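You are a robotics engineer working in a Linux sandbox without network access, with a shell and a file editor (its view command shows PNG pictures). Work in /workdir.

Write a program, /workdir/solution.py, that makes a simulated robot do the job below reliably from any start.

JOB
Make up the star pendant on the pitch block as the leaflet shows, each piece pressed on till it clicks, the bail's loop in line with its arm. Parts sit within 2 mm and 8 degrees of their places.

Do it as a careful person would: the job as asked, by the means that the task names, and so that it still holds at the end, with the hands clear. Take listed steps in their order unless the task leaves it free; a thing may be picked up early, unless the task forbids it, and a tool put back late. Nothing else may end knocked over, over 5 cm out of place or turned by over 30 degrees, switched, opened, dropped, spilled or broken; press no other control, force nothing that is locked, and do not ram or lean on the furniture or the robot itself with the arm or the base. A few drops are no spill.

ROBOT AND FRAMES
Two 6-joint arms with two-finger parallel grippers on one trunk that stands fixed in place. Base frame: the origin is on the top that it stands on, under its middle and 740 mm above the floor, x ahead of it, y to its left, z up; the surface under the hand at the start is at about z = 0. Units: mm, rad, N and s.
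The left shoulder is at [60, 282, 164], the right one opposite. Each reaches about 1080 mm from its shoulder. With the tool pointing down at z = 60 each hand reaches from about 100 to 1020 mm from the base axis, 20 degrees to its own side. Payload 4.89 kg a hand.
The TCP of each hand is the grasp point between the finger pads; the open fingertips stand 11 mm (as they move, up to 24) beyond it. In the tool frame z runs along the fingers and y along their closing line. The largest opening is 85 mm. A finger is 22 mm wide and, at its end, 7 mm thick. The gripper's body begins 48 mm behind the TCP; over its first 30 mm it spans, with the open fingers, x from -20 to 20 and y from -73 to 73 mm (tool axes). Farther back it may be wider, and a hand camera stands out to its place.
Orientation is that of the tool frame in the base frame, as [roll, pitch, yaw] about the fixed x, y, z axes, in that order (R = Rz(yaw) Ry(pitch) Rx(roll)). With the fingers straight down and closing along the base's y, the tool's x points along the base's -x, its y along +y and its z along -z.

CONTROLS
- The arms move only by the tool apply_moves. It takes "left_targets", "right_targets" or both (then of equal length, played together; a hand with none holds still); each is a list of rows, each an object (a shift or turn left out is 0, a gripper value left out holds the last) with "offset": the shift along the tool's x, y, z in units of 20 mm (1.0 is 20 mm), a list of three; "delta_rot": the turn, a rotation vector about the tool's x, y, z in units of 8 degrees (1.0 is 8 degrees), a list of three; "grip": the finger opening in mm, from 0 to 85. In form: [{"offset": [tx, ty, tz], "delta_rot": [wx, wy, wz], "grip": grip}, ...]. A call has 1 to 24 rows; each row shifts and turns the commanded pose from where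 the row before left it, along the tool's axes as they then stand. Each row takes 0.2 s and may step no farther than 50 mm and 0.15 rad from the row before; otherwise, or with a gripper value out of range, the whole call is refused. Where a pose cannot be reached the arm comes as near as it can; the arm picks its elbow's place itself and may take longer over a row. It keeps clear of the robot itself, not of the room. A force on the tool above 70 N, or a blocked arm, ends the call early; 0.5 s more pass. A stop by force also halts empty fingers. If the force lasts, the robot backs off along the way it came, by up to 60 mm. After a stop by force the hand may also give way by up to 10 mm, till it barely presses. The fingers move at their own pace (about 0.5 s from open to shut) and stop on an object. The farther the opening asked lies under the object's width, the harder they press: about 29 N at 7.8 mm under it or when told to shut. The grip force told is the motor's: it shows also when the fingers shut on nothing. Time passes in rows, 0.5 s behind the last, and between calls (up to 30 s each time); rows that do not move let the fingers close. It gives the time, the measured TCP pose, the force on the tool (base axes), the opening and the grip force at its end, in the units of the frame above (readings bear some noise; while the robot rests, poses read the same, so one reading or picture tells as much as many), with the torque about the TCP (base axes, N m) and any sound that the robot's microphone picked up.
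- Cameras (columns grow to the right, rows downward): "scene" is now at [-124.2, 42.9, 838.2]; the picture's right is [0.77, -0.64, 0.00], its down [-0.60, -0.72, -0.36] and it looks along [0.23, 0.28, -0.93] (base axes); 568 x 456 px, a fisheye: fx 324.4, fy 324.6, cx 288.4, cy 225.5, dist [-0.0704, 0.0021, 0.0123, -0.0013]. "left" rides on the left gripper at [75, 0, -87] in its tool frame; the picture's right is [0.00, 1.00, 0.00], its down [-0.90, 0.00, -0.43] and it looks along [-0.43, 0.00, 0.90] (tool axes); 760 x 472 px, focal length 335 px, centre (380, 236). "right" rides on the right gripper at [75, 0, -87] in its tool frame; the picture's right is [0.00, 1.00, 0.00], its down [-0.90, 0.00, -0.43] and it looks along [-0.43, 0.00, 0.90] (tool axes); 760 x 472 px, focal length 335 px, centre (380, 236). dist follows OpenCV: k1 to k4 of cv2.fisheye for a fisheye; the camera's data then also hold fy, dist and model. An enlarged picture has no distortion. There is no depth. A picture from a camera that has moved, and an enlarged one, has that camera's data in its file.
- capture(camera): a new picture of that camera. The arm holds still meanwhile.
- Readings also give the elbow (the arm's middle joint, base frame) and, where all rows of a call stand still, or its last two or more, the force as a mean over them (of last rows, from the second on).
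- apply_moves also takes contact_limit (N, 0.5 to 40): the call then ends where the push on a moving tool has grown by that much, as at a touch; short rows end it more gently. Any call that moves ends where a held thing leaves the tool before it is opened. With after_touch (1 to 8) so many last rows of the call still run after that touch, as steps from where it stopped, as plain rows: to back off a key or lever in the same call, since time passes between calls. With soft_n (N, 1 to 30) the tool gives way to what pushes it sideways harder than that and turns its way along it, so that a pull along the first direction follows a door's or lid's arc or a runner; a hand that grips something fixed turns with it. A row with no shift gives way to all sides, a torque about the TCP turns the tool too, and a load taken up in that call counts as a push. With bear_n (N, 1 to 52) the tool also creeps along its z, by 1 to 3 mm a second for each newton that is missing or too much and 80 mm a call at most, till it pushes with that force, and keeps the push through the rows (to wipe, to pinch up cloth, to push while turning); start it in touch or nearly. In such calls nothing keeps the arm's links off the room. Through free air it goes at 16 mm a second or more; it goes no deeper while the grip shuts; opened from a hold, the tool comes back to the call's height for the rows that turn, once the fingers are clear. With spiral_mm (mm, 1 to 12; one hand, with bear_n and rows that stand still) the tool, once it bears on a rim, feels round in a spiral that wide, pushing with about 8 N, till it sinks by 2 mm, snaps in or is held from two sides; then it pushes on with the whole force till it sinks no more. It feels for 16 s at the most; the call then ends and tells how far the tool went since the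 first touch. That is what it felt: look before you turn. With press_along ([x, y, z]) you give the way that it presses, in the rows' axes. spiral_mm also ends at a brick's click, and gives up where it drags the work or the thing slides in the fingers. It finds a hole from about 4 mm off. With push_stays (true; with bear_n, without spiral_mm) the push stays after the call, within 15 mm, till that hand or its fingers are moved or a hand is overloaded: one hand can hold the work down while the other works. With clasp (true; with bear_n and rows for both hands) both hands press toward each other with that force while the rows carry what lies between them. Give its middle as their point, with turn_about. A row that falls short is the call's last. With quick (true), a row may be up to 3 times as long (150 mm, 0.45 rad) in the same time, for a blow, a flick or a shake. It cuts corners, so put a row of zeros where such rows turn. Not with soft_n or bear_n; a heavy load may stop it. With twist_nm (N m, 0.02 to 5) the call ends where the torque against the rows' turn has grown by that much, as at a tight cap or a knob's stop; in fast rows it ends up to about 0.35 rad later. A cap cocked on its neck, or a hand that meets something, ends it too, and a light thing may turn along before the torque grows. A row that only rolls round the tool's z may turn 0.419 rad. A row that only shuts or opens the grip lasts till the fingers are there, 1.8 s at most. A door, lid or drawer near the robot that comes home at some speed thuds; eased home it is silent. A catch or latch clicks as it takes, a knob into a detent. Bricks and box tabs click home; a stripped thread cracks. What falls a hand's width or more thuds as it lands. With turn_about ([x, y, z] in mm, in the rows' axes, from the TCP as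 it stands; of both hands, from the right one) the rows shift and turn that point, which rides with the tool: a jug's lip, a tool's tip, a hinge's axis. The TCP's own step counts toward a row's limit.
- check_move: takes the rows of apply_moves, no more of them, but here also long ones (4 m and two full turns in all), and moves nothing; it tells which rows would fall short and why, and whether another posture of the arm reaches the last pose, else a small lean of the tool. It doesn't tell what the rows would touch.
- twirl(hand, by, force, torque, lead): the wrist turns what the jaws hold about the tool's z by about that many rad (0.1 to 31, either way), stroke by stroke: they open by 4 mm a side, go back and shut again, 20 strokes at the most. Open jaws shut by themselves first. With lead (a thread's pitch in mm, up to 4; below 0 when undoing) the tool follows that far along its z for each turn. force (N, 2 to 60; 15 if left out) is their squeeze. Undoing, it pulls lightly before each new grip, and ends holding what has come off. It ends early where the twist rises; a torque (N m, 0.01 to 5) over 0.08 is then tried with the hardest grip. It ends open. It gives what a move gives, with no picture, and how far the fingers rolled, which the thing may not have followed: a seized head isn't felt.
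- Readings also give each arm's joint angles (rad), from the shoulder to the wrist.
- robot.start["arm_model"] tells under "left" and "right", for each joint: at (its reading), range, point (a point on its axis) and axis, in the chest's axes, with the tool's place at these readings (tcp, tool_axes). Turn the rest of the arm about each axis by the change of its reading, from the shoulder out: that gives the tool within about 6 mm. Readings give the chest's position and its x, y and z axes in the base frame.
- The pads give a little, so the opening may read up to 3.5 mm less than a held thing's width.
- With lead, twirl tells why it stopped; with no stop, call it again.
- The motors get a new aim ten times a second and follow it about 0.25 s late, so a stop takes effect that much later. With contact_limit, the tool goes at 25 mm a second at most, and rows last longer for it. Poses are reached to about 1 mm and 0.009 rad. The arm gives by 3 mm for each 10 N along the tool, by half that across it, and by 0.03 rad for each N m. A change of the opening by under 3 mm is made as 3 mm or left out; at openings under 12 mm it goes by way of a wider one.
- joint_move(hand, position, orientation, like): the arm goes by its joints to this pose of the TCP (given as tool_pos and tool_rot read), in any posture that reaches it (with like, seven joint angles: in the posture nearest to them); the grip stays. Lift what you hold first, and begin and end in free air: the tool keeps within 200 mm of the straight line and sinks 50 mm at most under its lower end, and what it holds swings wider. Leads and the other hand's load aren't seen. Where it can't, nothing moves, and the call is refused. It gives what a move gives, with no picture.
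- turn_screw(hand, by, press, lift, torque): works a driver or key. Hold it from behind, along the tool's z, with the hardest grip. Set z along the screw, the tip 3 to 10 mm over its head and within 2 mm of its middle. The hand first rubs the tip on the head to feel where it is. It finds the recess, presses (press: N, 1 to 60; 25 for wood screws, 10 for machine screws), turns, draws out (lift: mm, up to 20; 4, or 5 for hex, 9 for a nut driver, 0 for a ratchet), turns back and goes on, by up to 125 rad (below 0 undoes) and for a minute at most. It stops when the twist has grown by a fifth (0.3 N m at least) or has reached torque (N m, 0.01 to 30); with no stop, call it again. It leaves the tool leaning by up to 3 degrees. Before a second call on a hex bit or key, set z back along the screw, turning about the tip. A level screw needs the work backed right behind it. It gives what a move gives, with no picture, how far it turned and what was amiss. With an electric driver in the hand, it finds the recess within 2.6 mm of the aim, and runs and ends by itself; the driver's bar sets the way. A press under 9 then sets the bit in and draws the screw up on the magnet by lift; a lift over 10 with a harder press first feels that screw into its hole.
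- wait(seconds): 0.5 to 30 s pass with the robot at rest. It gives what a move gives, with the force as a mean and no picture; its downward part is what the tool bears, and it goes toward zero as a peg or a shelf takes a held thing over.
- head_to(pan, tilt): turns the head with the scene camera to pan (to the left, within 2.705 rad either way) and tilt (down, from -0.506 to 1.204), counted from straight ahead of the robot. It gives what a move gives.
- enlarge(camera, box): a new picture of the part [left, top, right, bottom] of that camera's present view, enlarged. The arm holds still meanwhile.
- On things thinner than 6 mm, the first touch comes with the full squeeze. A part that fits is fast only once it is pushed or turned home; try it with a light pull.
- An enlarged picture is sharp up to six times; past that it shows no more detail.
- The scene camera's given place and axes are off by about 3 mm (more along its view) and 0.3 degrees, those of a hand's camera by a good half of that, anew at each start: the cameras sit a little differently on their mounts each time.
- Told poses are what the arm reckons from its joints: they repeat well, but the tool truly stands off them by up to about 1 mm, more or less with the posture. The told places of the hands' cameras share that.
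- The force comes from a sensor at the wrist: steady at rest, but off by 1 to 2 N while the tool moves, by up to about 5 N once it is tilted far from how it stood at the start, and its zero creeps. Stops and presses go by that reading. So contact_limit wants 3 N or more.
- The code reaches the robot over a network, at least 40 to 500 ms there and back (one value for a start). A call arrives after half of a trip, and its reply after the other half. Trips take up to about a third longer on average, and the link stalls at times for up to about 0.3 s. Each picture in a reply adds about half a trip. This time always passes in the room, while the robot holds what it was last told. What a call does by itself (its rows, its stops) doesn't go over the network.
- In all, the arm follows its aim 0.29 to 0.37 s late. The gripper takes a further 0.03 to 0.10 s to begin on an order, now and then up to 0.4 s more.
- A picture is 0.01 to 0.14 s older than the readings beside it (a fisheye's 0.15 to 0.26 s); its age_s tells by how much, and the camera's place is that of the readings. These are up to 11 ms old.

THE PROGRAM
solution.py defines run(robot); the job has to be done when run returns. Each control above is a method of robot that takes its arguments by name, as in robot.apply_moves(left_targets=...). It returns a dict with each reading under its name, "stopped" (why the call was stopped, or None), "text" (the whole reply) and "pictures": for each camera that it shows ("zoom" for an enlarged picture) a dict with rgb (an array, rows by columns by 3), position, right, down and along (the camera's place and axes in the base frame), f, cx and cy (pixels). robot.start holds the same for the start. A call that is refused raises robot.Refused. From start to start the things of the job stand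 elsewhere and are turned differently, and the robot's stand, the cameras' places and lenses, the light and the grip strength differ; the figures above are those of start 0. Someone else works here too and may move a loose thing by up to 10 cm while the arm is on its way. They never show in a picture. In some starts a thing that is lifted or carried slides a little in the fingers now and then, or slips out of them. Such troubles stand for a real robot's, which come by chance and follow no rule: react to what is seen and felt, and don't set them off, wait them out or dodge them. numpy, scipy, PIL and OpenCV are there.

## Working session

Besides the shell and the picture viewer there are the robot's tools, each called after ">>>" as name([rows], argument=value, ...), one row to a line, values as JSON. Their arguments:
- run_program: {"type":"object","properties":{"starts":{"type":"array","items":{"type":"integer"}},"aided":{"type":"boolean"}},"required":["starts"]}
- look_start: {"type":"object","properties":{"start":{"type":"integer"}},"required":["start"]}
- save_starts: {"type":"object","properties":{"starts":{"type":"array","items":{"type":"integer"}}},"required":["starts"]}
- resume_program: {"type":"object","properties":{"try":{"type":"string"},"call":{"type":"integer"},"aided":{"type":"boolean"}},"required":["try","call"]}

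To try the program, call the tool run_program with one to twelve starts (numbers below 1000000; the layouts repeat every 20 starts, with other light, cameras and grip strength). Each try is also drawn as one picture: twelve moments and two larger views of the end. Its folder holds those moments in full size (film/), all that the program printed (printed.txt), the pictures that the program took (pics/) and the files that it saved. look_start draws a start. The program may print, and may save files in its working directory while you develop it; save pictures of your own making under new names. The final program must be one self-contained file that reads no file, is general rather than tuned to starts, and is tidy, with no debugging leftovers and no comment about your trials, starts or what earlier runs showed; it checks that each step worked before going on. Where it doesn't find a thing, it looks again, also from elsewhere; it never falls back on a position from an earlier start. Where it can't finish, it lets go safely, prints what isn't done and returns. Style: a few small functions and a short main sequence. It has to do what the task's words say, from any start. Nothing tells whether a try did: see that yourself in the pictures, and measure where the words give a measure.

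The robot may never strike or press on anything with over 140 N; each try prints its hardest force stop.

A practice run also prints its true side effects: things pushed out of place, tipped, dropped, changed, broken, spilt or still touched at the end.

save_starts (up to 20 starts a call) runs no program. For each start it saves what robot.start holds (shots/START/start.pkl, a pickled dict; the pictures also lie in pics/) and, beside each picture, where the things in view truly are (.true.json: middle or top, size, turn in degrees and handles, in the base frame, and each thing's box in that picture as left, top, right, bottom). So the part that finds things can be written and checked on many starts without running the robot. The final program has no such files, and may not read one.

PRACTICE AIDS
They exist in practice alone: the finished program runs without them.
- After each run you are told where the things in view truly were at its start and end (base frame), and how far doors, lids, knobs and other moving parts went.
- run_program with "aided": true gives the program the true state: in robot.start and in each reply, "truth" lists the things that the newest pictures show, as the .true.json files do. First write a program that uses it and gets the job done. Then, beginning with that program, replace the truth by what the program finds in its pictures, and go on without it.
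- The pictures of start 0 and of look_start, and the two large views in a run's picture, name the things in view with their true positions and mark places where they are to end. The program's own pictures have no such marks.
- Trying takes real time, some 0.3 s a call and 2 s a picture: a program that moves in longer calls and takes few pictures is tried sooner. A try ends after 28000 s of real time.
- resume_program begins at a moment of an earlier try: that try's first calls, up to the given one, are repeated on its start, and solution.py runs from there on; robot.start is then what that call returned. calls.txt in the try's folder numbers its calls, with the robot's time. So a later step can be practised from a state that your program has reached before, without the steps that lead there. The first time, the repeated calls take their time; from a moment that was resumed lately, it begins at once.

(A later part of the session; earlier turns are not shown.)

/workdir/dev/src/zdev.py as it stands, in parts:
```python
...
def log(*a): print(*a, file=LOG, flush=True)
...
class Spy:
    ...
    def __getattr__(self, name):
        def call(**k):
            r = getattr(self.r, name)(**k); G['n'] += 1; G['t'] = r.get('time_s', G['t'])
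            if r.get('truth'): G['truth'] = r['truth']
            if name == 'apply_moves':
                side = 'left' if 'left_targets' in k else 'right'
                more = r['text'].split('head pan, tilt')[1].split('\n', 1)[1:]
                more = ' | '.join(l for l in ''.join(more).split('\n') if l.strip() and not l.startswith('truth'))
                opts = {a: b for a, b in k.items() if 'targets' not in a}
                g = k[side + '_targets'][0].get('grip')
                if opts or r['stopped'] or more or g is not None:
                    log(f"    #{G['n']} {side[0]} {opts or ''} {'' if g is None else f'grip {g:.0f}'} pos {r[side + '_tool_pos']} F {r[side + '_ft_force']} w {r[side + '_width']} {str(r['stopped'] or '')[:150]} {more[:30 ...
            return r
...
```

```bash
                    log(f"    #{G['n']} {side[0]} {opts or ''} {'' if g is None else f'grip {g:.0f}'} pos {r[side + '_tool_pos']} F {r[side + '_ft_force']} w {r[side + '_width']} {str(r['stopped'] or '')[:150]} {more[:300]}")
            return r
        return call
def short(o):
    if isinstance(o, (float, np.floating)): return f'{o:.2f}'
    if isinstance(o, (tuple, list)): return '(' + ', '.join(short(x) for x in o[:8]) + ')'
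    if isinstance(o, (Bench, View)): return '_'
    if isinstance(o, Hand): return o.side
    if isinstance(o, np.ndarray) and o.size > 8: return '..'
    return str(o) if not callable(o) else ''
def traced(name, args=True, result=True):
    f = globals()[name]
    def g(*a, **k):
        if args: log(f"#{G['n']} t{G['t']:.0f} {name}", *[short(x) for x in a if not isinstance(x, Bench)])
        r = f(*a, **k)
        if result: log(f"  {name} ->", short(r))
        return r
    globals()[name] = g
for name in ('pick', 'set_down', 'stand_up', 'carry_aside', 'nudge', 'hand_over', 'press_top', 'press_on', 'search_block', 'lay_star', 'lift_star', 'measure_star'): traced(name, result=False)
for name in ('search_outline', 'fit_outline', 'fit_piece', 'hover'): traced(name, args=False)
_look = Hand.look
def look(self, point, zoom):
    v = _look(self, point, zoom); v.n = G['n']; dump(f"v{G['n']:04d}", v); log(f"  look v{G['n']:04d} x{zoom:.1f}"); return v
Hand.look = look
_identify = identify
def identify(views, colour, point):
    p = _identify(views, colour, point)
    near = [t for t in G['truth'] if t['size'][0] < 30 and apart(t['centre'], point) < 12]
    t = min(near, key=lambda t: apart(t['centre'], point)) if near else None
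    save(f"id{G['n']:04d}", dict(views=[v.n for v in views], colour=colour, point=point, truth=t, piece=plain(p)))
    log(f"#{G['n']} identify {colour} {point} -> {short(p)}  TRUTH", t and (t['name'], t['centre'], t['yaw'], t['tilt']))
    return p
_scan = scan
def scan(bench, shift):
    _scan(bench, shift); snap(f"s{G['n']:04d}"); save(f"t{G['n']:04d}", G['truth'])
    log(f"#{G['n']} scan {shift}", ' '.join(f"{s.colour[:3]}{s.strength:.2f}@{s.point[0]:.0f},{s.point[1]:.0f}" for s in bench.spots))
_calibrate = calibrate
def calibrate(bench, hand):
    _calibrate(bench, hand); log('MOUNT', hand.side, hand.mount, bench.block)
_fit_in = fit_in
def fit_in(bench, kind, *place):
    snap(f"f{G['n']:04d}"); log(f"=== #{G['n']} t{G['t']:.0f} {kind} {place}"); _fit_in(bench, kind, *place)
_Bench = Bench.__init__
def binit(self, robot): _Bench(self, robot); G['bench'] = self
Bench.__init__ = binit
def restore(bench, d):
    bench.block, bench.star, bench.tray, bench.leaflet = (np.array(d[k]) for k in ('block', 'star', 'tray', 'leaflet'))
    bench.fitted = list(d['fitted']); bench.left.mount, bench.right.mount = np.array(d['mL']), np.array(d['mR']); bench.left.yaw, bench.right.yaw = d['yL'], d['yR']
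_run = run
def run(robot):
    t0 = time.time()
    try: main(Spy(robot))
    except Exception: print(traceback.format_exc())
    print(f"calls {G['n']} sim {G['t']:.0f}s real {time.time() - t0:.0f}s")
main = _run
E
cat > build.sh <<'E'
#!/bin/bash
cd /workdir/dev; cat src/[a-y]_*.py src/zdev.py "$@" > ../solution.py; python -m py_compile ../solution.py
E
sed -i "s/return View(list(d\['pictures'\].values())\[0\],H0)/return View(list(d['pictures'].values())[0],np.zeros(6))/" lib.py
./build.sh; wc -l ../solution.py; grep -n "heard" -r ../runs/010_start0/printed.txt | head -3; tail -32 ../runs/010_start0/printed.txt | cut -c1-200 | head -30
```

```text
1077 ../solution.py
18:16 [ 0.53  0.27 -0.6 ] [0.9, -1.9, 14.7] ['heard: snap'] {}
4 [0.58 0.21 0.6 ] [0.1, -1.2, 6.6] [] {}
8 [0.53 0.17 0.6 ] [1.1, 0.1, 7.3] [] {}
12 [0.43 0.27 0.5 ] [0.9, -0.6, 11.8] [] {}
16 [ 0.53  0.27 -0.6 ] [0.9, -1.9, 14.7] ['heard: snap'] {}
20 [ 0.53  0.07 -2.  ] [-0.4, -2.8, 18.6] [] {}
25 [ 0.57  0.12 -2.2 ] [-1.6, -4.7, 26.7] [] {}
30 [ 0.57  0.12 -2.3 ] [-2.2, -6.2, 31.5] [] {}
time_s: 265.5
left_tool_pos: [399.5, 329.5, 420.8]
left_tool_rot: [-3.141, 0.0, -3.136]
left_ft_force: [-0.2, -0.1, -0.3]
left_mean force: [-0.3, -0.07, -0.16]
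left_torque: [0.06, -0.04, 0.0]
left_width: 32.8
left_gripper_force: 0.2
left_joint angles: [-0.131, -0.37, 0.0, 1.677, 1.307, 1.571, -0.126]
left_elbow: [-91.9, 392.9, 559.9]
right_tool_pos: [289.5, 140.0, 47.9]
right_tool_rot: [3.134, -0.002, -3.088]
right_ft_force: [-2.2, -6.2, 31.5]
right_mean force: [-1.85, -5.56, 29.59]
right_torque: [-0.13, 0.26, 0.0]
right_width: 12.0
right_gripper_force: 28.8
right_joint angles: [0.956, 0.466, 0.0, 1.812, 2.281, 1.566, 0.902]
right_elbow: [163.9, -260.0, 544.0]
right joints allow a turn about the tool's z of: [2.094, -3.84]
chest position: [0.1, 0.0, 164.1]
chest axes: [[1.0, 0.0, 0.0003], [0.0, 1.0, 0.0001], [-0.0003, -0.0001, 1.0]]
head pan, tilt: [0.876, 1.201]
```

>>> run_program(starts=[0,1], aided=true)

```text
start 0: the program ran to its end; ended at 1573 s after 683 calls; force stops 0; side effects: none; picture: runs/015_start0/film.png
truly, at the start (base frame, mm): pitch block middle [312.0, 141.0, 12.0], turned -87.0 degrees; big silver star middle [303.0, 343.0, 17.0], turned -91.0 degrees; amethyst middle [267.0, -126.0, 15.0], turned 76.0 degrees; drilled silver ball middle [384.0, -114.0, 4.0], turned 116.0 degrees; drilled silver ball middle [385.0, -72.0, 4.0], turned -29.0 degrees; leaflet middle [535.0, 170.0, 133.0], turned -89.0 degrees; stone tray middle [303.0, -75.0, 7.0], turned -90.0 degrees
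truly, at the end (base frame, mm): pitch block middle [312.0, 141.0, 12.0], turned -87.0 degrees; big silver star middle [313.0, 141.0, 26.0], turned -87.0 degrees; bail middle [287.0, -307.0, 3.0], turned 108.0 degrees; stone tray middle [303.0, -75.0, 7.0], turned -90.0 degrees; plate tray middle [304.0, 343.0, 7.0], turned -91.0 degrees; leaflet middle [535.0, 170.0, 133.0], turned -89.0 degrees
Trying again: the fingers met something above the bail
Trying again: the fingers met something above the bail
Trying again: the fingers met something above the bail
Trying again: the fingers met something above the bail
Trying again: the fingers met something above the bail
Trying again: the fingers met something above the bail
Trying again: the fingers met something above the bail
Trying again: the fingers met something above the bail
Trying again: the fingers met something above the bail
Stopped: the bail could not be fitted
Not fitted: bail
calls 683 sim 1573s real 2029s

start 1: the program ran to its end; ended at 1951 s after 835 calls; force stops 0; side effects: none; picture: runs/015_start1/film.png
truly, at the start (base frame, mm): pitch block middle [303.0, 115.0, 12.0], turned -83.0 degrees; big silver star middle [300.0, 307.0, 17.0], turned -90.0 degrees; leaflet middle [543.0, 162.0, 133.0], turned -78.0 degrees; plate tray middle [301.0, 307.0, 7.0], turned -90.0 degrees; stone tray middle [303.0, -75.0, 7.0], turned -90.0 degrees
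truly, at the end (base frame, mm): pitch block middle [304.0, 114.0, 12.0], turned -83.0 degrees; big silver star middle [305.0, 114.0, 26.0], turned -84.0 degrees; plate tray middle [301.0, 307.0, 7.0], turned -90.0 degrees; leaflet middle [559.0, 163.0, 133.0], turned -82.0 degrees; stone tray middle [303.0, -75.0, 7.0], turned -90.0 degrees
Trying again: the fingers met something above the ball
Trying again: the right hand did not get where it was sent
Trying again: the right hand did not get where it was sent
Trying again: the right hand did not get where it was sent
Stopped: the ball could not be fitted
Not fitted: ball, bail
calls 835 sim 1951s real 2570s
```

```bash
cd /workdir/runs/015_start0; cut -c1-260 log.txt | head -150
```

```text
  look v0005 x1.0
  search_outline -> ([313.04 139.1   23.7  -87.  ], 0.88)
  search_outline -> ([304.93 338.91  14.3  -93.  ], 0.89)
  search_outline -> ([305.3  -76.88   6.   -90.  ], 0.94)
  search_outline -> ([441.36 166.13   0.     1.  ], 0.90)
  look v0007 x1.8
  fit_outline -> ([315.26 139.67  23.7  -86.77], 1.00)
  fit_outline -> ([315.25 139.67  23.7   93.23], 0.64)
  look v0009 x1.3
  look v0011 x1.3
  look v0013 x1.3
  look v0015 x1.8
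  look v0017 x1.3
  look v0019 x1.3
  fit_outline -> ([313.12 140.88  23.7  -86.74], 0.84)
  fit_outline -> ([313.19 141.16  23.7  -86.83], 0.85)
  fit_outline -> ([313.22 140.87  23.7  -86.74], 0.88)
  fit_outline -> ([313.03 140.91  23.7  -86.9 ], 0.84)
  fit_outline -> ([313.07 140.86  23.7  -86.83], 0.99)
  fit_outline -> ([313.29 140.77  23.7  -86.6 ], 0.77)
  fit_outline -> ([312.89 140.77  23.7  -86.72], 0.88)
MOUNT right [ 0.54 -1.74 -2.11 -0.02  0.16  0.  ] [313.12 140.88  23.7  -86.74]
  look v0024 x1.8
  fit_outline -> ([313.42 142.35  23.7  -86.82], 0.52)
  fit_outline -> ([313.4  142.48  23.7   93.19], 0.42)
  look v0027 x1.3
  look v0029 x1.3
  look v0031 x1.3
  look v0033 x1.8
  look v0035 x1.3
  look v0037 x1.3
  fit_outline -> ([314.2  141.31  23.7  -86.78], 0.94)
  fit_outline -> ([314.29 141.28  23.7  -86.79], 0.97)
  fit_outline -> ([314.27 141.23  23.7  -86.78], 0.90)
  fit_outline -> ([314.06 141.29  23.7  -86.83], 0.99)
  fit_outline -> ([314.15 141.35  23.7  -86.82], 0.99)
  fit_outline -> ([314.18 141.25  23.7  -86.69], 0.98)
  fit_outline -> ([314.2  141.44  23.7  -86.78], 0.93)
MOUNT left [-0.96 -0.13  4.26  0.13 -0.03 -0.08] [314.2  141.31  23.7  -86.78]
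#37 t73 measure_star
  look v0039 x1.7
  look v0041 x1.5
  fit_outline -> ([303.93 343.1   14.3  -91.34], 0.88)
  fit_outline -> ([303.91 343.04  14.3   88.61], 0.46)
#41 t80 lift_star
    #42 l  grip 34 pos [314.8, 329.9, 96.7] F [0.1, -0.3, -0.5] w 34.3  
    #44 l {'contact_limit': 3.5}  pos [304.5, 343.8, 38.5] F [0.3, -0.3, -0.1] w 34.3  
    #45 l  grip 15 pos [304.5, 343.7, 38.8] F [0.5, -0.3, -0.2] w 23.1  
  look v0046 x1.5
  fit_outline -> ([304.1  343.55  14.3  -91.6 ], 0.56)
#47 t91 lay_star [ 0.17 -0.43 24.5 ] -45.26
  look v0049 x1.5
  fit_outline -> ([313.84 141.55  23.7  -86.8 ], 0.49)
    #50 l {'contact_limit': 3.5}  pos [314.8, 142.2, 54.8] F [-0.2, 0.0, -1.2] w 23.1  
    #51 l {'contact_limit': 3.5}  pos [314.1, 141.5, 47.8] F [0.2, 0.2, 0.4] w 23.1 stopped in row 13 (left hand): the force on the tool changed by as much as was asked; the commanded pose now lies on the row's line, as far along as t stopped in row 13 (left h
    #52 l {'bear_n': 15, 'spiral_mm': 2}  pos [314.7, 141.4, 47.9] F [-0.7, -0.1, 0.5] w 23.1 stopped in row 4 (left hand): it sank and bears again, or is held from two sides; the commanded pose is now the measured one stopped in row 4 (left hand): it sank and
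    #53 l  grip 33 pos [314.6, 141.5, 47.9] F [0.5, -0.3, -0.3] w 32.5  
#54 t109 measure_star
  look v0056 x1.7
  look v0058 x1.5
  fit_outline -> ([314.29 141.55  24.2  -86.69], 0.88)
  fit_outline -> ([314.27 141.52  24.2   93.32], 0.43)
  fit_outline -> ([314.21 141.47  23.7  -86.83], 0.79)
=== #60 t119 amethyst (0, 0)
    #61 r  grip 30 pos [330.3, -301.0, 297.6] F [-0.1, -0.4, -0.7] w 29.9  
  look v0063 x2.1
  fit_outline -> ([302.68 -76.16   6.   -89.9 ], 0.60)
#63 scan (0, 0) gar0.52@303,-13 gar0.52@207,31 tur0.66@302,-139 tur0.69@349,-81 ame0.76@268,-128 sil0.04@274,-169 sil0.03@340,-169 sil0.04@232,-167 sil0.04@372,-167 sil0.14@217,-122 sil0.21@384,-115 sil0.36@302,-97 sil0.03@344,-97 sil0.18@385,-73 sil0.17@208,-
  look v0065 x6.0
  look v0067 x6.0
  look v0069 x6.0
  fit_piece -> (56.16, (amethyst, [ 266.49 -126.79    5.65], 0, 0))
#69 identify amethyst [ 267.69 -128.04    6.  ] -> (amethyst, [ 266.49 -126.79    5.65], 0, 0)  TRUTH ('amethyst', [267.0, -126.0, 15.0], 76.0, 0)
#69 t133 pick (amethyst, [ 266.49 -126.79    5.65], 0, 0) ([ 266.49 -126.79    5.65], 37.60, 0, [ 2.    0.   32.02], 20.60)
    #70 r  grip 25 pos [268.5, -121.1, 85.2] F [0.2, -0.7, -0.3] w 25.2  
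    #73 r {'contact_limit': 3.5}  pos [268.6, -125.3, 37.4] F [0.7, -0.6, 0.2] w 25.2  
    #74 r  grip 0 pos [268.7, -125.3, 37.5] F [0.9, -0.5, 0.6] w 20.3  
#75 t150 press_on right amethyst (0, 0) [ 2.    0.   32.02]
  look v0077 x1.6
  fit_outline -> ([312.74 141.03  24.2  -86.63], 0.68)
  hover -> ([312.74 141.03  24.2 ], 0.06)
    #78 r {'contact_limit': 3.5}  pos [315.0, 141.1, 65.2] F [0.6, -0.4, 0.0] w 20.3  
    #79 r {'contact_limit': 3.5}  pos [315.4, 141.2, 56.6] F [0.3, -0.4, 0.5] w 20.3  
    #80 r {'bear_n': 22, 'spiral_mm': 4}  pos [315.4, 140.9, 54.9] F [1.1, -0.1, 1.1] w 20.3 stopped in row 4 (right hand): it sank and bears again, or is held from two sides; the commanded pose is now the measured one heard: snap | stopped in row 4 (right han
    #81 r  grip 26 pos [315.4, 140.8, 54.8] F [0.6, -0.7, 0.2] w 26.5  
=== #82 t169 garnet (0, 25)
    #83 r  grip 30 pos [315.4, 140.9, 84.5] F [0.3, -0.1, -0.6] w 30.4  
  look v0085 x2.1
  fit_outline -> ([302.06 -76.63   6.   -89.91], 0.74)
#85 scan (0, 0) gar0.53@303,-13 gar0.51@206,30 tur0.66@303,-140 tur0.67@348,-82 sil0.03@232,-167 sil0.04@373,-167 sil0.15@217,-123 sil0.21@384,-115 sil0.34@302,-97 sil0.03@344,-97 sil0.20@385,-74 sil0.16@207,-68 sil0.42@293,-63 sil0.05@260,-56 sil0.04@344,-56 
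  look v0087 x6.0
  look v0089 x6.0
  look v0091 x6.0
  fit_piece -> (62.91, (garnet, [302.48 -12.81   5.5 ], 0, 0))
#91 identify garnet [302.63 -13.06   6.  ] -> (garnet, [302.48 -12.81   5.5 ], 0, 0)  TRUTH ('garnet setting', [303.0, -12.0, 12.0], -90.0, 0)
#91 t183 pick (garnet, [302.48 -12.81   5.5 ], 0, 0) ([302.48 -12.81   5.5 ], 45.09, 0, [ 2.   0.  26.5], 12.00)
    #92 r  grip 16 pos [303.9, -6.9, 85.0] F [0.0, 0.0, -0.3] w 16.4  
    #95 r {'contact_limit': 3.5}  pos [304.5, -10.8, 32.3] F [-0.1, -0.4, -0.4] w 16.4  
    #96 r  grip 0 pos [304.5, -10.8, 32.2] F [-0.2, -0.5, -0.3] w 12.0  
#97 t199 press_on right garnet (0, 25) [ 2.   0.  26.5]
  look v0099 x1.6
  fit_outline -> ([312.74 140.61  24.2  -86.66], 0.87)
  hover -> ([337.7  142.06  24.2 ], 3.34)
    #100 r {'contact_limit': 3.5}  pos [339.4, 142.1, 59.5] F [0.8, -0.3, 0.2] w 12.0  
    #101 r {'contact_limit': 3.5}  pos [339.9, 142.3, 53.3] F [1.4, 0.8, 0.1] w 12.0 stopped in row 13 (right hand): the force on the tool changed by as much as was asked; the commanded pose now lies on the row's line, as far along as  stopped in row 13 (right
    #102 r {'bear_n': 22, 'spiral_mm': 4}  pos [341.7, 143.8, 49.5] F [1.0, 0.2, 1.1] w 12.0 stopped in row 4 (right hand): it sank and bears again, or is held from two sides; the commanded pose is now the measured one heard: snap | stopped in row 4 (right han
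    #103 r  grip 18 pos [341.7, 143.8, 49.4] F [0.5, 0.0, 0.0] w 17.9  
=== #104 t218 garnet (0, -25)
    #105 r  grip 30 pos [341.7, 143.8, 79.5] F [0.9, -0.4, -0.7] w 29.9  
  look v0107 x2.1
  fit_outline -> ([302.   -76.38   6.   -90.05], 0.63)
#107 scan (0, 0) gar0.54@206,31 tur0.66@302,-140 tur0.67@348,-82 sil0.04@274,-170 sil0.04@232,-167 sil0.05@372,-167 sil0.03@344,-139 sil0.13@216,-122 sil0.20@384,-115 sil0.36@302,-97 sil0.03@344,-97 sil0.20@385,-73 sil0.17@207,-68 sil0.41@294,-62 sil0.05@260,-
  look v0109 x6.0
  look v0111 x6.0
  look v0113 x6.0
  fit_piece -> (34.87, (garnet, [206.54  30.63   0.2 ], 0, 0))
#113 identify garnet [206.3   30.68   0.  ] -> (garnet, [206.54  30.63   0.2 ], 0, 0)  TRUTH ('garnet setting', [207.0, 31.0, 6.0], -179.0, 0)
#113 t232 pick (garnet, [206.54  30.63   0.2 ], 0, 0) ([206.54  30.63   0.2 ], 67.45, 0, [ 2.   0.  26.5], 12.00)
    #114 r  grip 16 pos [207.6, 37.5, 79.4] F [0.0, -0.4, -0.1] w 16.1  
    #117 r {'contact_limit': 3.5}  pos [207.7, 33.1, 26.8] F [0.4, -0.5, 0.1] w 16.1  
    #118 r  grip 0 pos [207.6, 33.0, 26.8] F [0.5, -0.7, -0.2] w 12.0  
#119 t249 press_on right garnet (0, -25) [ 2.   0.  26.5]
  look v0121 x1.6
  fit_outline -> ([313.7 141.1  24.2 -86.7], 0.85)
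  hover -> ([288.74 139.65  24.2 ], 183.30)
    #122 r {'contact_limit': 3.5}  pos [287.1, 139.8, 59.9] F [0.3, -0.4, -0.1] w 12.0  
    #123 r {'contact_limit': 3.5}  pos [287.0, 139.7, 51.7] F [0.3, -0.3, 0.0] w 12.0 stopped in row 15 (right hand): the force on the tool changed by as much as was asked; the commanded pose now lies on the row's line, as far along as  stopped in row 15 (righ
    #124 r {'bear_n': 22, 'spiral_mm': 4}  pos [287.2, 139.0, 48.6] F [0.8, -0.3, 1.2] w 11.7 stopped in row 4 (right hand): it sank and bears again, or is held from two sides; the commanded pose is now the measured one heard: snap | stopped in row 4 (right ha
    #125 r  grip 18 pos [287.2, 138.9, 48.7] F [0.1, -0.6, -0.4] w 17.7  
=== #126 t270 turquoise (25, 0)
    #127 r  grip 30 pos [287.1, 139.1, 78.2] F [0.4, -0.4, -0.3] w 29.6  
  look v0130 x2.1
  fit_outline -> ([302.47 -76.44   6.   -89.77], 0.67)
#130 scan (0, 0) tur0.65@303,-140 tur0.67@348,-81 sil0.04@274,-169 sil0.04@232,-167 sil0.04@372,-167 sil0.04@299,-163 sil0.03@344,-139 sil0.14@217,-123 sil0.19@384,-115 sil0.35@302,-97 sil0.03@344,-97 sil0.19@385,-73 sil0.17@208,-68 sil0.41@294,-62 sil0.05@261
  look v0132 x6.0
  look v0134 x6.0
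  look v0136 x6.0
  fit_piece -> (60.05, (turquoise, [348.74 -80.71   5.  ], 0, 0))
#136 identify turquoise [348.49 -81.21   6.  ] -> (turquoise, [348.74 -80.71   5.  ], 0, 0)  TRUTH ('turquoise setting', [349.0, -80.0, 12.0], -174.0, 0)
#136 t291 pick (turquoise, [348.74 -80.71   5.  ], 0, 0) ([348.74 -80.71   5.  ], 75.23, 0, [ 2.   0.  26.5], 12.00)
    #137 r  grip 16 pos [350.0, -74.8, 84.8] F [0.5, -0.2, -0.3] w 15.6  
    #141 r {'contact_limit': 3.5}  pos [349.4, -78.5, 31.8] F [0.8, -0.6, 0.1] w 15.6  
    #142 r  grip 0 pos [349.5, -78.5, 31.8] F [0.5, -0.4, 0.7] w 11.7  
#143 t308 press_on right turquoise (25, 0) [ 2.   0.  26.5]
  look v0145 x1.6
  fit_outline -> ([313.02 140.48  24.2  -86.47], 0.95)
  hover -> ([314.56 115.53  24.2 ], -86.47)
    #146 r {'contact_limit': 3.5}  pos [315.1, 113.2, 59.2] F [0.2, -0.4, -0.3] w 11.7  
    #147 r {'contact_limit': 3.5}  pos [315.1, 113.6, 53.5] F [0.9, 0.0, 1.2] w 11.7 stopped in row 12 (right hand): the force on the tool changed by as much as was asked; the commanded pose now lies on the row's line, as far along as  stopped in row 12 (right
    #148 r {'bear_n': 22, 'spiral_mm': 4}  pos [315.1, 114.9, 48.3] F [0.9, 0.9, 1.6] w 11.7 stopped in row 4 (right hand): it sank and bears again, or is held from two sides; the commanded pose is now the measured one heard: snap | stopped in row 4 (right han
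```

View /workdir/runs/015_start0/film.png

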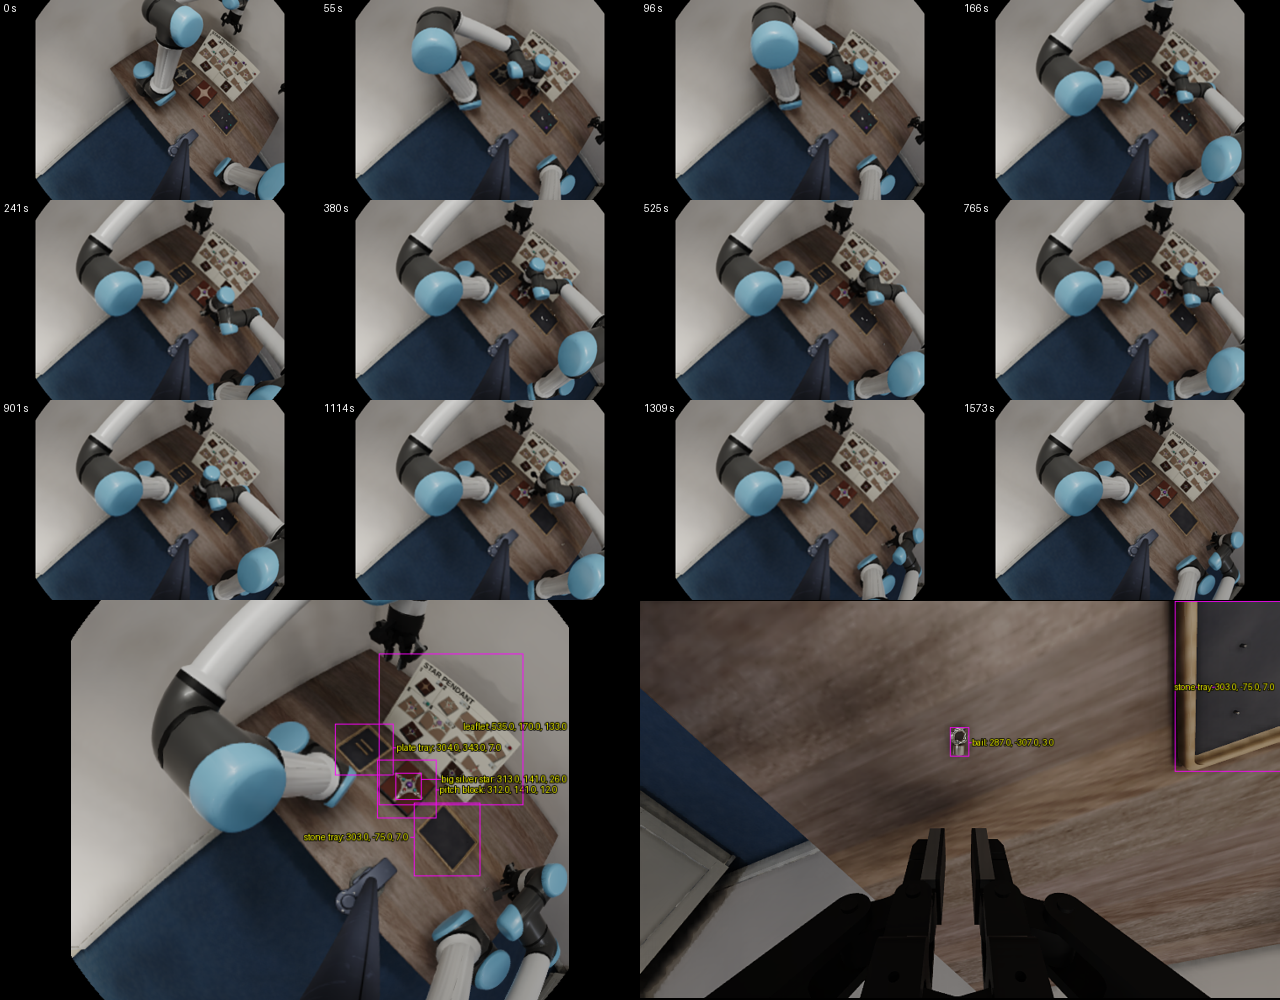

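```bash
cd /workdir/dev; sed -i "s/if l.strip() and not l.startswith('truth'))/if l.strip() and not l.startswith(('truth', 'stopped')))/; s/{str(r\['stopped'\] or '')\[:150\]}/{str(r['stopped'] or '').split(';')[0].replace('stopped in row ', '').replace('the force on the tool changed by as much as was asked', 'TOUCH').replace(' (right hand)', '').replace(' (left hand)', '')[:120]}/" src/zdev.py
cat > lg.sh <<'E'
#!/bin/bash
# lg.sh run [from-regex] : compact log
sed -e 's/; the commanded pose.*heard/ heard/; s/; the commanded pose.*//; s/stopped in row //; s/ (right hand)//; s/ (left hand)//; s/the force on the tool changed by as much as was asked/TOUCH/; s/it sank and bears again, or is held from two sides/SANK/; s/| stopped.*//; s/contact_limit/cl/; s/  */ /g' /workdir/runs/$1/log.txt | grep -v -e '^ look v'
E
chmod +x lg.sh; ./lg.sh 015_start0 | grep -v -e fit_outline -e 'grip' | sed -n '/=== .* moonstone/,$p' | awk '/fit_piece/{printf "%s%s ", $3,$4; next} {print}' | cut -c1-230 | head -150
```

```text
=== #172 t384 moonstone (0, -41)
#175 scan (0, 0) sil0.03@340,-169 sil0.03@233,-167 sil0.05@373,-167 sil0.04@298,-162 sil0.03@303,-139 sil0.03@344,-138 sil0.15@217,-122 sil0.18@384,-115 sil0.35@303,-97 sil0.03@344,-97 sil0.20@385,-73 sil0.17@207,-67 sil0.41@293,-
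(16.67,(moonstone, (23.07,(ball, (39.45,(bail, #181 identify silver [293.18 -62.07 6. ] -> (bail, [295.67 -56.8 10.39], 243.00, 101) TRUTH ('bail', [292.0, -65.0, 9.0], -165.0, 101)
(-12.01,(moonstone, (18.33,(ball, (-13.87,(bail, #187 identify silver [302.61 -96.8 6. ] -> (ball, [302.51 -96.95 5.1 ], 0, 0) TRUTH ('drilled silver ball', [303.0, -96.0, 10.0], -25.0, 0)
(-3.85,(moonstone, (24.30,(ball, (-16.97,(bail, #194 identify silver [384.78 -72.93 0. ] -> (ball, [384.18 -72.48 -0.65], 0, 0) TRUTH ('drilled silver ball', [385.0, -72.0, 4.0], -29.0, 0)
(-6.62,(moonstone, (23.93,(ball, (-13.11,(bail, #201 identify silver [ 383.77 -114.75 0. ] -> (ball, [ 383.47 -114.55 -0.35], 0, 0) TRUTH ('drilled silver ball', [384.0, -114.0, 4.0], 116.0, 0)
(45.25,(moonstone, (0.40,(ball, (-19.59,(bail, #207 identify silver [207.45 -67.39 0. ] -> (moonstone, [214.57 -62.79 4.72], 213.00, 90) TRUTH ('moonstone setting', [210.0, -65.0, 5.0], -147.0, 90)
#207 t459 pick (moonstone, [214.57 -62.79 4.72], 213.00, 90) ([211.22 -64.97 4.72], 33.00, 0, [-9.7 0. 21.17], 9.85)
 #211 r {'cl': 3.5} pos [203.7, -68.8, 25.1] F [1.0, -0.2, 0.1] w 13.5 
#213 t474 stand_up (moonstone, [214.57 -62.79 4.72], 213.00, 90) ([211.22 -64.97 4.72], 33.00, 0, [-9.7 0. 21.17], 9.85)
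#213 t474 set_down right [-9.7 0. 21.17] 5.34
 #217 r {'cl': 3.5} pos [304.1, -316.7, 21.9] F [5.0, -3.0, -3.6] w 9.9 15: TOUCH
#223 scan (0, 0) sil0.03@274,-169 sil0.03@340,-169 sil0.03@362,-169 sil0.04@373,-167 sil0.03@312,-163 sil0.04@303,-139 sil0.03@344,-139 sil0.13@216,-122 sil0.17@384,-115 sil0.34@303,-97 sil0.03@344,-97 sil0.20@385,-73 sil0.41@293,
(-4.18,(moonstone, (27.32,(ball, (-17.25,(bail, #229 identify silver [ 216.43 -122.28 0. ] -> (ball, [ 217.43 -121.78 -0.85], 0, 0) TRUTH ('drilled silver ball', [218.0, -121.0, 4.0], -137.0, 0)
(-13.35,(moonstone, (-9.38,(ball, (-14.46,(bail, #236 identify silver [316.11 92.3 23.7 ] -> None TRUTH None
(-25.73,(moonstone, (-16.58,(ball, (-17.30,(bail, #242 identify silver [316.11 101.78 23.7 ] -> None TRUTH None
(-9.16,(moonstone, (-0.27,(ball, (12.06,(bail, #248 identify silver [371.08 14.75 0. ] -> (bail, [378.23 19.25 1.8 ], 82.50, 0) TRUTH None
(-11.32,(moonstone, (3.24,(ball, (-19.25,(bail, #254 identify silver [260.34 -55.59 6. ] -> (ball, [253.89 -50.34 6.2 ], 0, 0) TRUTH None
(-12.53,(moonstone, (3.39,(ball, (-17.77,(bail, #260 identify silver [260.83 -14.41 6. ] -> (ball, [266.78 -10.61 5.3 ], 0, 0) TRUTH None
#262 scan (0, -220) tur0.23@424,-497 sil0.34@292,-313 sil0.03@215,-227 sil0.05@232,-164 sil0.04@372,-164 sil0.04@302,-141 sil0.15@217,-123 sil0.21@384,-116 sil0.37@302,-98 sil0.03@395,-85
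(33.04,(moonstone, (15.20,(ball, (-21.74,(bail, #268 identify silver [ 291.75 -312.75 0. ] -> (moonstone, [ 292.4 -312.45 -0.7 ], 0, 0) TRUTH ('moonstone setting', [293.0, -312.0, 6.0], -29.0, 0)
#268 t594 pick (moonstone, [ 292.4 -312.45 -0.7 ], 0, 0) ([ 292.4 -312.45 -0.7 ], -7.34, 0, [ 2. 0. 26.49], 9.85)
 #272 r {'cl': 3.5} pos [294.6, -313.5, 26.6] F [0.8, -0.5, 0.1] w 14.0 
#274 t610 press_on right moonstone (0, -41) [ 2. 0. 26.49]
 hover -> ([272.64 137.32 24.2 ], 183.58)
 #278 r {'cl': 3.5} pos [271.2, 137.5, 60.3] F [0.5, -0.2, 0.2] w 9.6 
 #279 r {'cl': 3.5} pos [270.8, 137.3, 53.7] F [1.4, -0.3, 0.7] w 9.6 13: TOUCH
 #280 r {'bear_n': 22, 'spiral_mm': 4} pos [271.3, 138.9, 48.4] F [0.8, -0.2, 1.5] w 9.6 4: SANK heard: snap 
=== #282 t634 ball (0, 41)
#286 scan (0, 0) sil0.03@340,-170 sil0.04@232,-168 sil0.04@373,-167 sil0.04@298,-163 sil0.03@303,-139 sil0.03@344,-139 sil0.13@217,-122 sil0.19@384,-115 sil0.35@302,-97 sil0.03@344,-97 sil0.20@385,-73 sil0.41@293,-62 sil0.05@260,-
(-8.77,(moonstone, (25.63,(ball, (-19.59,(bail, #292 identify silver [302.14 -97.19 6. ] -> (ball, [302.49 -96.84 5.35], 0, 0) TRUTH ('drilled silver ball', [303.0, -96.0, 10.0], -25.0, 0)
#292 t655 pick (ball, [302.49 -96.84 5.35], 0, 0) ([302.49 -96.84 5.35], 37.49, 0, [ 2. 0. 26.09], 9.85)
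 #296 r {'cl': 3.5} pos [304.2, -95.7, 30.7] F [0.4, -0.5, 0.5] w 13.5 
#298 t673 press_on right ball (0, 41) [ 2. 0. 26.09]
 hover -> ([353.76 142.47 24.2 ], 3.31)
 #301 r {'cl': 3.5} pos [356.4, 143.1, 60.0] F [0.1, -0.2, 0.6] w 9.6 
 #302 r {'cl': 3.5} pos [355.4, 142.8, 51.4] F [1.8, -0.2, 0.0] w 9.1 15: TOUCH
 #303 r {'bear_n': 22, 'spiral_mm': 4} pos [356.7, 142.6, 48.7] F [0.4, -0.5, 1.6] w 9.1 4: SANK
#305 t692 press_top right ball (0, 41)
 hover -> ([354.44 142.37 24.2 ], 3.35)
 #310 r {'cl': 3.5} pos [360.6, 139.7, 57.2] F [0.5, -0.7, 2.7] w 0.0 
 #311 r {'bear_n': 36} pos [361.0, 140.3, 55.1] F [-3.2, -6.3, 35.0] w 0.0 heard: snap
=== #312 t705 ball (41, 0)
#315 scan (0, 0) sil0.04@274,-170 sil0.03@362,-169 sil0.03@233,-167 sil0.05@373,-167 sil0.03@311,-164 sil0.03@303,-139 sil0.12@217,-123 sil0.19@384,-115 sil0.05@303,-97 sil0.20@385,-73 sil0.42@293,-62 sil0.05@261,-56 sil0.04@344,-
(-3.99,(moonstone, (27.54,(ball, (-18.81,(bail, #322 identify silver [384.71 -72.81 0. ] -> (ball, [384.26 -72.81 -1.2 ], 0, 0) TRUTH ('drilled silver ball', [385.0, -72.0, 4.0], -29.0, 0)
#322 t726 pick (ball, [384.26 -72.81 -1.2 ], 0, 0) ([384.26 -72.81 -1.2 ], 0.14, 0, [ 7. 0. 26.09], 9.85)
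 #326 r {'cl': 3.5} pos [391.0, -72.6, 25.0] F [0.9, -0.7, 0.2] w 14.0 
#328 t743 press_on right ball (41, 0) [ 7. 0. 26.09]
 hover -> ([316.02 99.44 24.2 ], -86.58)
 #331 r {'cl': 3.5} pos [316.3, 92.1, 58.8] F [1.0, -1.0, 0.5] w 9.6 
 #332 r {'cl': 3.5} pos [317.1, 92.7, 52.5] F [1.1, 0.3, 0.5] w 9.6 13: TOUCH
 #333 r {'bear_n': 22, 'spiral_mm': 4} pos [316.2, 94.4, 48.8] F [0.6, -1.3, 2.4] w 9.1 4: SANK
#335 t764 press_top right ball (41, 0)
 hover -> ([315.48 99.38 24.2 ], -86.75)
 #340 r {'cl': 3.5} pos [312.1, 93.6, 57.3] F [1.2, -0.1, 3.1] w 0.0 
 #341 r {'bear_n': 36} pos [312.7, 94.2, 55.0] F [-3.6, -6.7, 34.5] w 0.0 heard: snap
=== #342 t777 ball (-41, 0)
#345 scan (0, 0) sil0.04@274,-170 sil0.04@233,-167 sil0.05@373,-166 sil0.04@303,-139 sil0.03@344,-139 sil0.13@216,-122 sil0.21@384,-115 sil0.05@303,-97 sil0.04@344,-97 sil0.42@293,-62 sil0.05@261,-55 sil0.04@344,-55 sil0.05@260,-1
(-5.01,(moonstone, (30.11,(ball, (-19.97,(bail, #352 identify silver [ 383.69 -115.1 0. ] -> (ball, [ 383.59 -115. 0.05], 0, 0) TRUTH ('drilled silver ball', [384.0, -114.0, 4.0], 116.0, 0)
#352 t801 pick (ball, [ 383.59 -115. 0.05], 0, 0) ([ 383.59 -115. 0.05], 0.18, 0, [ 8. 0. 26.09], 9.85)
 #356 r {'cl': 3.5} pos [392.3, -115.2, 25.3] F [0.9, -0.2, 0.3] w 14.0 
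#358 t821 press_on right ball (-41, 0) [ 8. 0. 26.09]
 hover -> ([311.12 181.28 24.2 ], 93.26)
 #361 r {'cl': 3.5} pos [311.0, 188.8, 59.7] F [0.9, -0.7, -0.1] w 9.1 
 #362 r {'cl': 3.5} pos [311.2, 189.1, 52.5] F [0.9, -0.3, -0.5] w 9.1 14: TOUCH
 #363 r {'bear_n': 22, 'spiral_mm': 4} pos [311.0, 190.4, 48.6] F [0.8, 0.0, 0.6] w 9.1 4: SANK heard: snap 
=== #365 t842 ball (0, -56)
#369 scan (0, 0) sil0.03@274,-170 sil0.04@340,-170 sil0.03@233,-167 sil0.05@373,-167 sil0.04@303,-139 sil0.14@217,-122 sil0.05@303,-97 sil0.03@344,-97 sil0.41@293,-62 sil0.05@261,-56 sil0.04@344,-56 sil0.05@261,-15 sil0.05@303,-14
(-3.00,(moonstone, (31.23,(ball, (-16.65,(bail, #375 identify silver [ 217.01 -122.42 0. ] -> (ball, [ 217.56 -121.87 -0.85], 0, 0) TRUTH ('drilled silver ball', [218.0, -121.0, 4.0], -137.0, 0)
#375 t860 pick (ball, [ 217.56 -121.87 -0.85], 0, 0) ([ 217.56 -121.87 -0.85], 180.21, 0, [ 4. 0. 26.09], 9.85)
 #380 r {'cl': 3.5} pos [213.6, -121.6, 25.1] F [1.2, -0.3, 0.6] w 13.5 
#382 t884 press_on right ball (0, -56) [ 4. 0. 26.09]
 hover -> ([257.17 136.85 24.2 ], 183.50)
 #385 r {'cl': 3.5} pos [252.9, 136.7, 59.1] F [1.2, 0.0, -0.3] w 9.9 
 #386 r {'cl': 3.5} pos [253.3, 137.2, 50.2] F [1.0, -0.2, 0.0] w 9.9 
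 #387 r {'bear_n': 22, 'spiral_mm': 4} pos [253.7, 138.3, 48.7] F [0.3, -0.6, 1.7] w 9.9 4: SANK
#389 t904 press_top right ball (0, -56)
 hover -> ([257.21 136.97 24.2 ], 183.13)
 #394 r {'cl': 3.5} pos [251.0, 139.9, 57.3] F [0.6, -0.8, 0.9] w 0.0 
 #395 r {'bear_n': 36} pos [251.3, 141.3, 55.1] F [-4.0, -7.6, 35.8] w 0.0 heard: snap
=== #396 t917 bail (0, 55.5)
#400 scan (0, 0) sil0.04@274,-169 sil0.03@340,-169 sil0.03@233,-167 sil0.05@373,-167 sil0.04@303,-139 sil0.03@344,-139 sil0.05@303,-97 sil0.03@344,-97 sil0.42@293,-62 sil0.05@261,-56 sil0.04@344,-56 sil0.05@260,-14 sil0.05@302,-14
(17.28,(moonstone, (22.17,(ball, (34.05,(bail, #406 identify silver [293.16 -62.2 6. ] -> (bail, [295.9 -56.57 10.14], 243.00, 101) TRUTH ('bail', [292.0, -65.0, 9.0], -165.0, 101)
#406 t938 pick (bail, [295.9 -56.57 10.14], 243.00, 101) ([295.23 -60.92 9.37], 52.74, 0, [ 0. 0. 20.9], 11.95)
 #410 r {'cl': 3.5} pos [294.7, -60.8, 30.1] F [0.4, -0.5, 2.8] w 16.1 
#412 t957 carry_aside (bail, [295.9 -56.57 10.14], 243.00, 101) ([295.23 -60.92 9.37], 52.74, 0, [ 0. 0. 20.9], 11.95)
#412 t957 set_down right [ 0. 0. 20.9] 4.60 -35.26
 #416 r {'cl': 3.5} pos [290.9, -310.7, 24.5] F [0.5, -0.6, 0.1] w 13.3 14: TOUCH
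#422 scan (0, 0) sil0.03@274,-169 sil0.03@362,-167 sil0.04@232,-167 sil0.05@373,-167 sil0.03@303,-139 sil0.05@303,-97 sil0.03@344,-97 sil0.05@261,-56 sil0.05@302,-56 sil0.04@344,-55 sil0.05@261,-14 sil0.04@302,-14 sil0.03@344,-14 
(-6.45,(moonstone, (5.24,(ball, (-10.59,(bail, #428 identify silver [316.31 78.78 23.7 ] -> (ball, [323.26 73.33 23.9 ], 0, 0) TRUTH None
(-6.09,(moonstone, (-24.12,(ball, (-13.81,(bail, #434 identify silver [371.28 14.98 0. ] -> None TRUTH None
(-12.61,(moonstone, (3.78,(ball, (-16.78,(bail, #440 identify silver [302.22 -55.86 6. ] -> (ball, [297.22 -48.81 5.4 ], 0, 0) TRUTH None
(-7.29,(moonstone, (4.28,(ball, (-17.78,(bail, #446 identify silver [260.53 -55.86 6. ] -> (ball, [267.43 -53.71 7.4 ], 0, 0) TRUTH None
(-4.37,(moonstone, (-24.46,(ball, (-25.16,(bail, #452 identify silver [ 372.79 -166.88 0. ] -> None TRUTH None
(-12.20,(moonstone, (-30.09,(ball, (-19.32,(bail, #458 identify silver [302.22 -14.18 6. ] -> None TRUTH None
(-12.95,(moonstone, (-27.54,(ball, (-20.04,(bail, #464 identify silver [ 232.24 -166.88 0. ] -> None TRUTH None
#466 scan (0, -220) tur0.19@425,-498 sil0.23@289,-311 sil0.04@232,-164 sil0.05@372,-164 sil0.04@302,-141 sil0.03@302,-100
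(28.75,(moonstone, (30.48,(ball, (36.94,(bail, #472 identify silver [ 289.32 -310.68 0. ] -> (bail, [ 295.19 -312.72 4.34], 153.00, 101) TRUTH ('bail', [287.0, -307.0, 3.0], 108.0, 101)
#472 t1082 pick (bail, [ 295.19 -312.72 4.34], 153.00, 101) ([ 292.13 -311.16 3.67], -27.00, -11, [ 8.5 0. 21.48], 8.20)
 #476 r {'cl': 3.5} pos [295.4, -312.7, 67.3] F [-0.2, 0.4, 1.2] w 12.0 
Trying again: the fingers met something above the bail
#480 scan (0, 0) sil0.03@274,-169 sil0.03@340,-169 sil0.04@361,-168 sil0.03@233,-167 sil0.04@373,-167 sil0.03@267,-162 sil0.03@302,-139 sil0.03@344,-139 sil0.04@302,-97 sil0.03@344,-97 sil0.04@260,-56 sil0.05@302,-56 sil0.04@344,-
(-4.00,(moonstone, (4.30,(ball, (-15.22,(bail, #486 identify silver [316.04 78.5 23.7 ] -> (ball, [322.79 73.1 23.6 ], 0, 0) TRUTH None
(-13.73,(moonstone, (-30.92,(ball, (-20.95,(bail, #492 identify silver [301.98 -55.63 6. ] -> None TRUTH None
(-12.77,(moonstone, (1.24,(ball, (-21.78,(bail, #498 identify silver [260.3 -14.44 6. ] -> None TRUTH None
(-14.45,(moonstone, (-29.52,(ball, (-20.58,(bail, #504 identify silver [260.3 -56.12 6. ] -> None TRUTH None
(-5.01,(moonstone, (8.46,(ball, (-6.21,(bail, #510 identify silver [233.53 14.22 0. ] -> (ball, [239.93 8.02 0. ], 0, 0) TRUTH None
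#512 scan (0, -220) sil0.23@289,-311 sil0.04@232,-164 sil0.04@372,-164 sil0.03@302,-142 sil0.03@302,-100
(23.48,(moonstone, (33.40,(ball, (41.54,(bail, #518 identify silver [ 288.77 -310.57 0. ] -> (bail, [ 295.2 -312.46 4.24], 156.00, 101) TRUTH ('bail', [287.0, -307.0, 3.0], 108.0, 101)
#518 t1182 pick (bail, [ 295.2 -312.46 4.24], 156.00, 101) ([ 292.06 -311.06 3.57], -24.00, -11, [ 8.5 0. 21.48], 8.20)
 #522 r {'cl': 3.5} pos [295.5, -312.4, 68.4] F [0.5, 0.3, 0.9] w 12.0 
Trying again: the fingers met something above the bail
#526 scan (0, 0) sil0.04@274,-170 sil0.03@232,-167 sil0.04@373,-167 sil0.04@266,-162 sil0.03@303,-139 sil0.05@303,-97 sil0.03@344,-97 sil0.05@261,-56 sil0.05@302,-56 sil0.04@344,-55 sil0.05@260,-14 sil0.05@302,-14 sil0.03@344,-14 
(-8.35,(moonstone, (-18.16,(ball, (-10.62,(bail, #532 identify silver [316.19 78.44 23.7 ] -> None TRUTH None
(-13.85,(moonstone, (-27.34,(ball, (-17.31,(bail, #539 identify silver [ 274.38 -169.79 0. ] -> None TRUTH None
#541 scan (0, -220) sil0.23@289,-311 sil0.04@232,-164 sil0.05@372,-164 sil0.04@302,-141 sil0.03@302,-100
(32.82,(moonstone, (33.82,(ball, (45.92,(bail, #547 identify silver [ 289.11 -310.86 0. ] -> (bail, [ 295.1 -312.5 4.59], 156.00, 101) TRUTH ('bail', [287.0, -307.0, 3.0], 108.0, 101)
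#547 t1251 pick (bail, [ 295.1 -312.5 4.59], 156.00, 101) ([ 291.96 -311.11 3.92], -24.00, -11, [ 8.5 0. 21.48], 8.20)
 #551 r {'cl': 3.5} pos [295.5, -312.3, 69.1] F [0.7, 0.3, 1.4] w 12.5 
Trying again: the fingers met something above the bail
#555 scan (0, 0) sil0.04@274,-170 sil0.04@340,-170 sil0.03@361,-169 sil0.03@232,-166 sil0.05@372,-166 sil0.03@312,-162 sil0.04@302,-139 sil0.03@344,-139 sil0.04@302,-97 sil0.03@344,-97 sil0.05@261,-55 sil0.05@302,-55 sil0.04@344,-
(-7.96,(moonstone, (6.98,(ball, (-3.49,(bail, #561 identify silver [ 339.68 -169.51 0. ] -> (ball, [ 346.88 -167.06 0.4 ], 0, 0) TRUTH None
#564 scan (0, -220) tur0.20@427,-499 sil0.24@289,-311 sil0.03@274,-168 sil0.04@232,-164 sil0.04@372,-164 sil0.04@302,-141 sil0.03@302,-100
(27.40,(moonstone, (29.22,(ball, (41.10,(bail, #570 identify silver [ 289.31 -310.71 0. ] -> (bail, [ 295.15 -312.25 4.94], 156.00, 101) TRUTH ('bail', [287.0, -307.0, 3.0], 108.0, 101)
#570 t1304 pick (bail, [ 295.15 -312.25 4.94], 156.00, 101) ([ 292.01 -310.85 4.27], -24.00, -11, [ 8.5 0. 21.48], 8.20)
 #574 r {'cl': 3.5} pos [295.7, -312.4, 69.4] F [0.7, 0.3, 1.1] w 12.5 
Trying again: the fingers met something above the bail
#578 scan (0, 0) sil0.03@274,-170 sil0.03@232,-167 sil0.05@373,-167 sil0.03@268,-163 sil0.04@303,-139 sil0.03@344,-139 sil0.05@303,-98 sil0.03@344,-98 sil0.05@261,-56 sil0.05@302,-56 sil0.04@344,-56 sil0.05@261,-14 sil0.05@302,-14
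(-12.22,(moonstone, (4.14,(ball, (-17.65,(bail, #584 identify silver [343.89 -55.93 6. ] -> (ball, [350.89 -57.78 6.95], 0, 0) TRUTH None
#587 scan (0, -220) tur0.19@425,-499 sil0.04@429,-361 sil0.23@289,-311 sil0.04@232,-164 sil0.05@371,-165 sil0.04@302,-141 sil0.03@302,-99
(31.29,(moonstone, (31.89,(ball, (40.76,(bail, #593 identify silver [ 288.62 -310.53 0. ] -> (bail, [ 294.91 -312.48 4.79], 156.00, 101) TRUTH ('bail', [287.0, -307.0, 3.0], 108.0, 101)
#593 t1357 pick (bail, [ 294.91 -312.48 4.79], 156.00, 101) ([ 291.77 -311.08 4.12], -24.00, -11, [ 8.5 0. 21.48], 8.20)
 #597 r {'cl': 3.5} pos [295.7, -312.6, 68.8] F [0.4, 0.1, 1.3] w 12.5 
Trying again: the fingers met something above the bail
#601 scan (0, 0) sil0.04@274,-170 sil0.04@232,-167 sil0.05@373,-167 sil0.03@311,-163 sil0.04@303,-139 sil0.03@344,-138 sil0.04@302,-97 sil0.03@344,-97 sil0.05@261,-56 sil0.05@302,-56 sil0.04@344,-56 sil0.05@261,-14 sil0.05@302,-14
#603 scan (0, -220) tur0.15@427,-497 sil0.22@289,-311 sil0.04@232,-164 sil0.05@372,-164 sil0.04@302,-141 sil0.03@302,-100 sil0.03@343,-100
(28.15,(moonstone, (31.34,(ball, (43.04,(bail, #609 identify silver [ 289.23 -310.76 0. ] -> (bail, [ 295.11 -312.83 3.84], 154.50, 101) TRUTH ('bail', [287.0, -307.0, 3.0], 108.0, 101)
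#609 t1392 pick (bail, [ 295.11 -312.83 3.84], 154.50, 101) ([ 292.01 -311.35 3.17], -25.50, -11, [ 8.5 0. 21.48], 8.20)
 #613 r {'cl': 3.5} pos [296.3, -313.2, 66.6] F [0.3, -0.1, 1.0] w 12.5 
Trying again: the fingers met something above the bail
#617 scan (0, 0) sil0.04@274,-170 sil0.03@292,-170 sil0.03@340,-169 sil0.04@232,-167 sil0.05@373,-167 sil0.03@311,-164 sil0.03@303,-139 sil0.03@344,-139 sil0.05@303,-97 sil0.03@344,-97 sil0.05@260,-56 sil0.05@302,-55 sil0.04@344,-
(-11.93,(moonstone, (3.58,(ball, (-19.25,(bail, #623 identify silver [343.85 -55.5 6. ] -> (ball, [351. -62. 7.35], 0, 0) TRUTH None
#626 scan (0, -220) tur0.13@425,-498 sil0.24@289,-310 sil0.04@232,-164 sil0.04@371,-166 sil0.03@302,-141 sil0.03@302,-100
(29.47,(moonstone, (33.66,(ball, (42.36,(bail, #632 identify silver [ 288.51 -310.38 0. ] -> (bail, [ 295.09 -312.45 4.74], 154.50, 101) TRUTH ('bail', [287.0, -307.0, 3.0], 108.0, 101)
#632 t1446 pick (bail, [ 295.09 -312.45 4.74], 154.50, 101) ([ 291.99 -310.97 4.07], -25.50, -11, [ 8.5 0. 21.48], 8.20)
 #636 r {'cl': 3.5} pos [295.8, -312.7, 68.0] F [0.6, 0.3, 1.0] w 12.5 
Trying again: the fingers met something above the bail
#640 scan (0, 0) sil0.03@292,-170 sil0.03@340,-169 sil0.04@232,-167 sil0.05@373,-167 sil0.03@311,-163 sil0.04@302,-139 sil0.04@302,-97 sil0.03@344,-97 sil0.05@261,-56 sil0.05@302,-56 sil0.04@344,-56 sil0.05@261,-14 sil0.05@302,-14
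(-6.07,(moonstone, (-25.65,(ball, (-0.89,(bail, #646 identify silver [237.51 16.28 0. ] -> None TRUTH None
#649 scan (0, -220) tur0.17@425,-499 sil0.23@289,-310 sil0.04@232,-164 sil0.04@372,-164 sil0.04@302,-141 sil0.03@302,-100 sil0.03@395,-85
```

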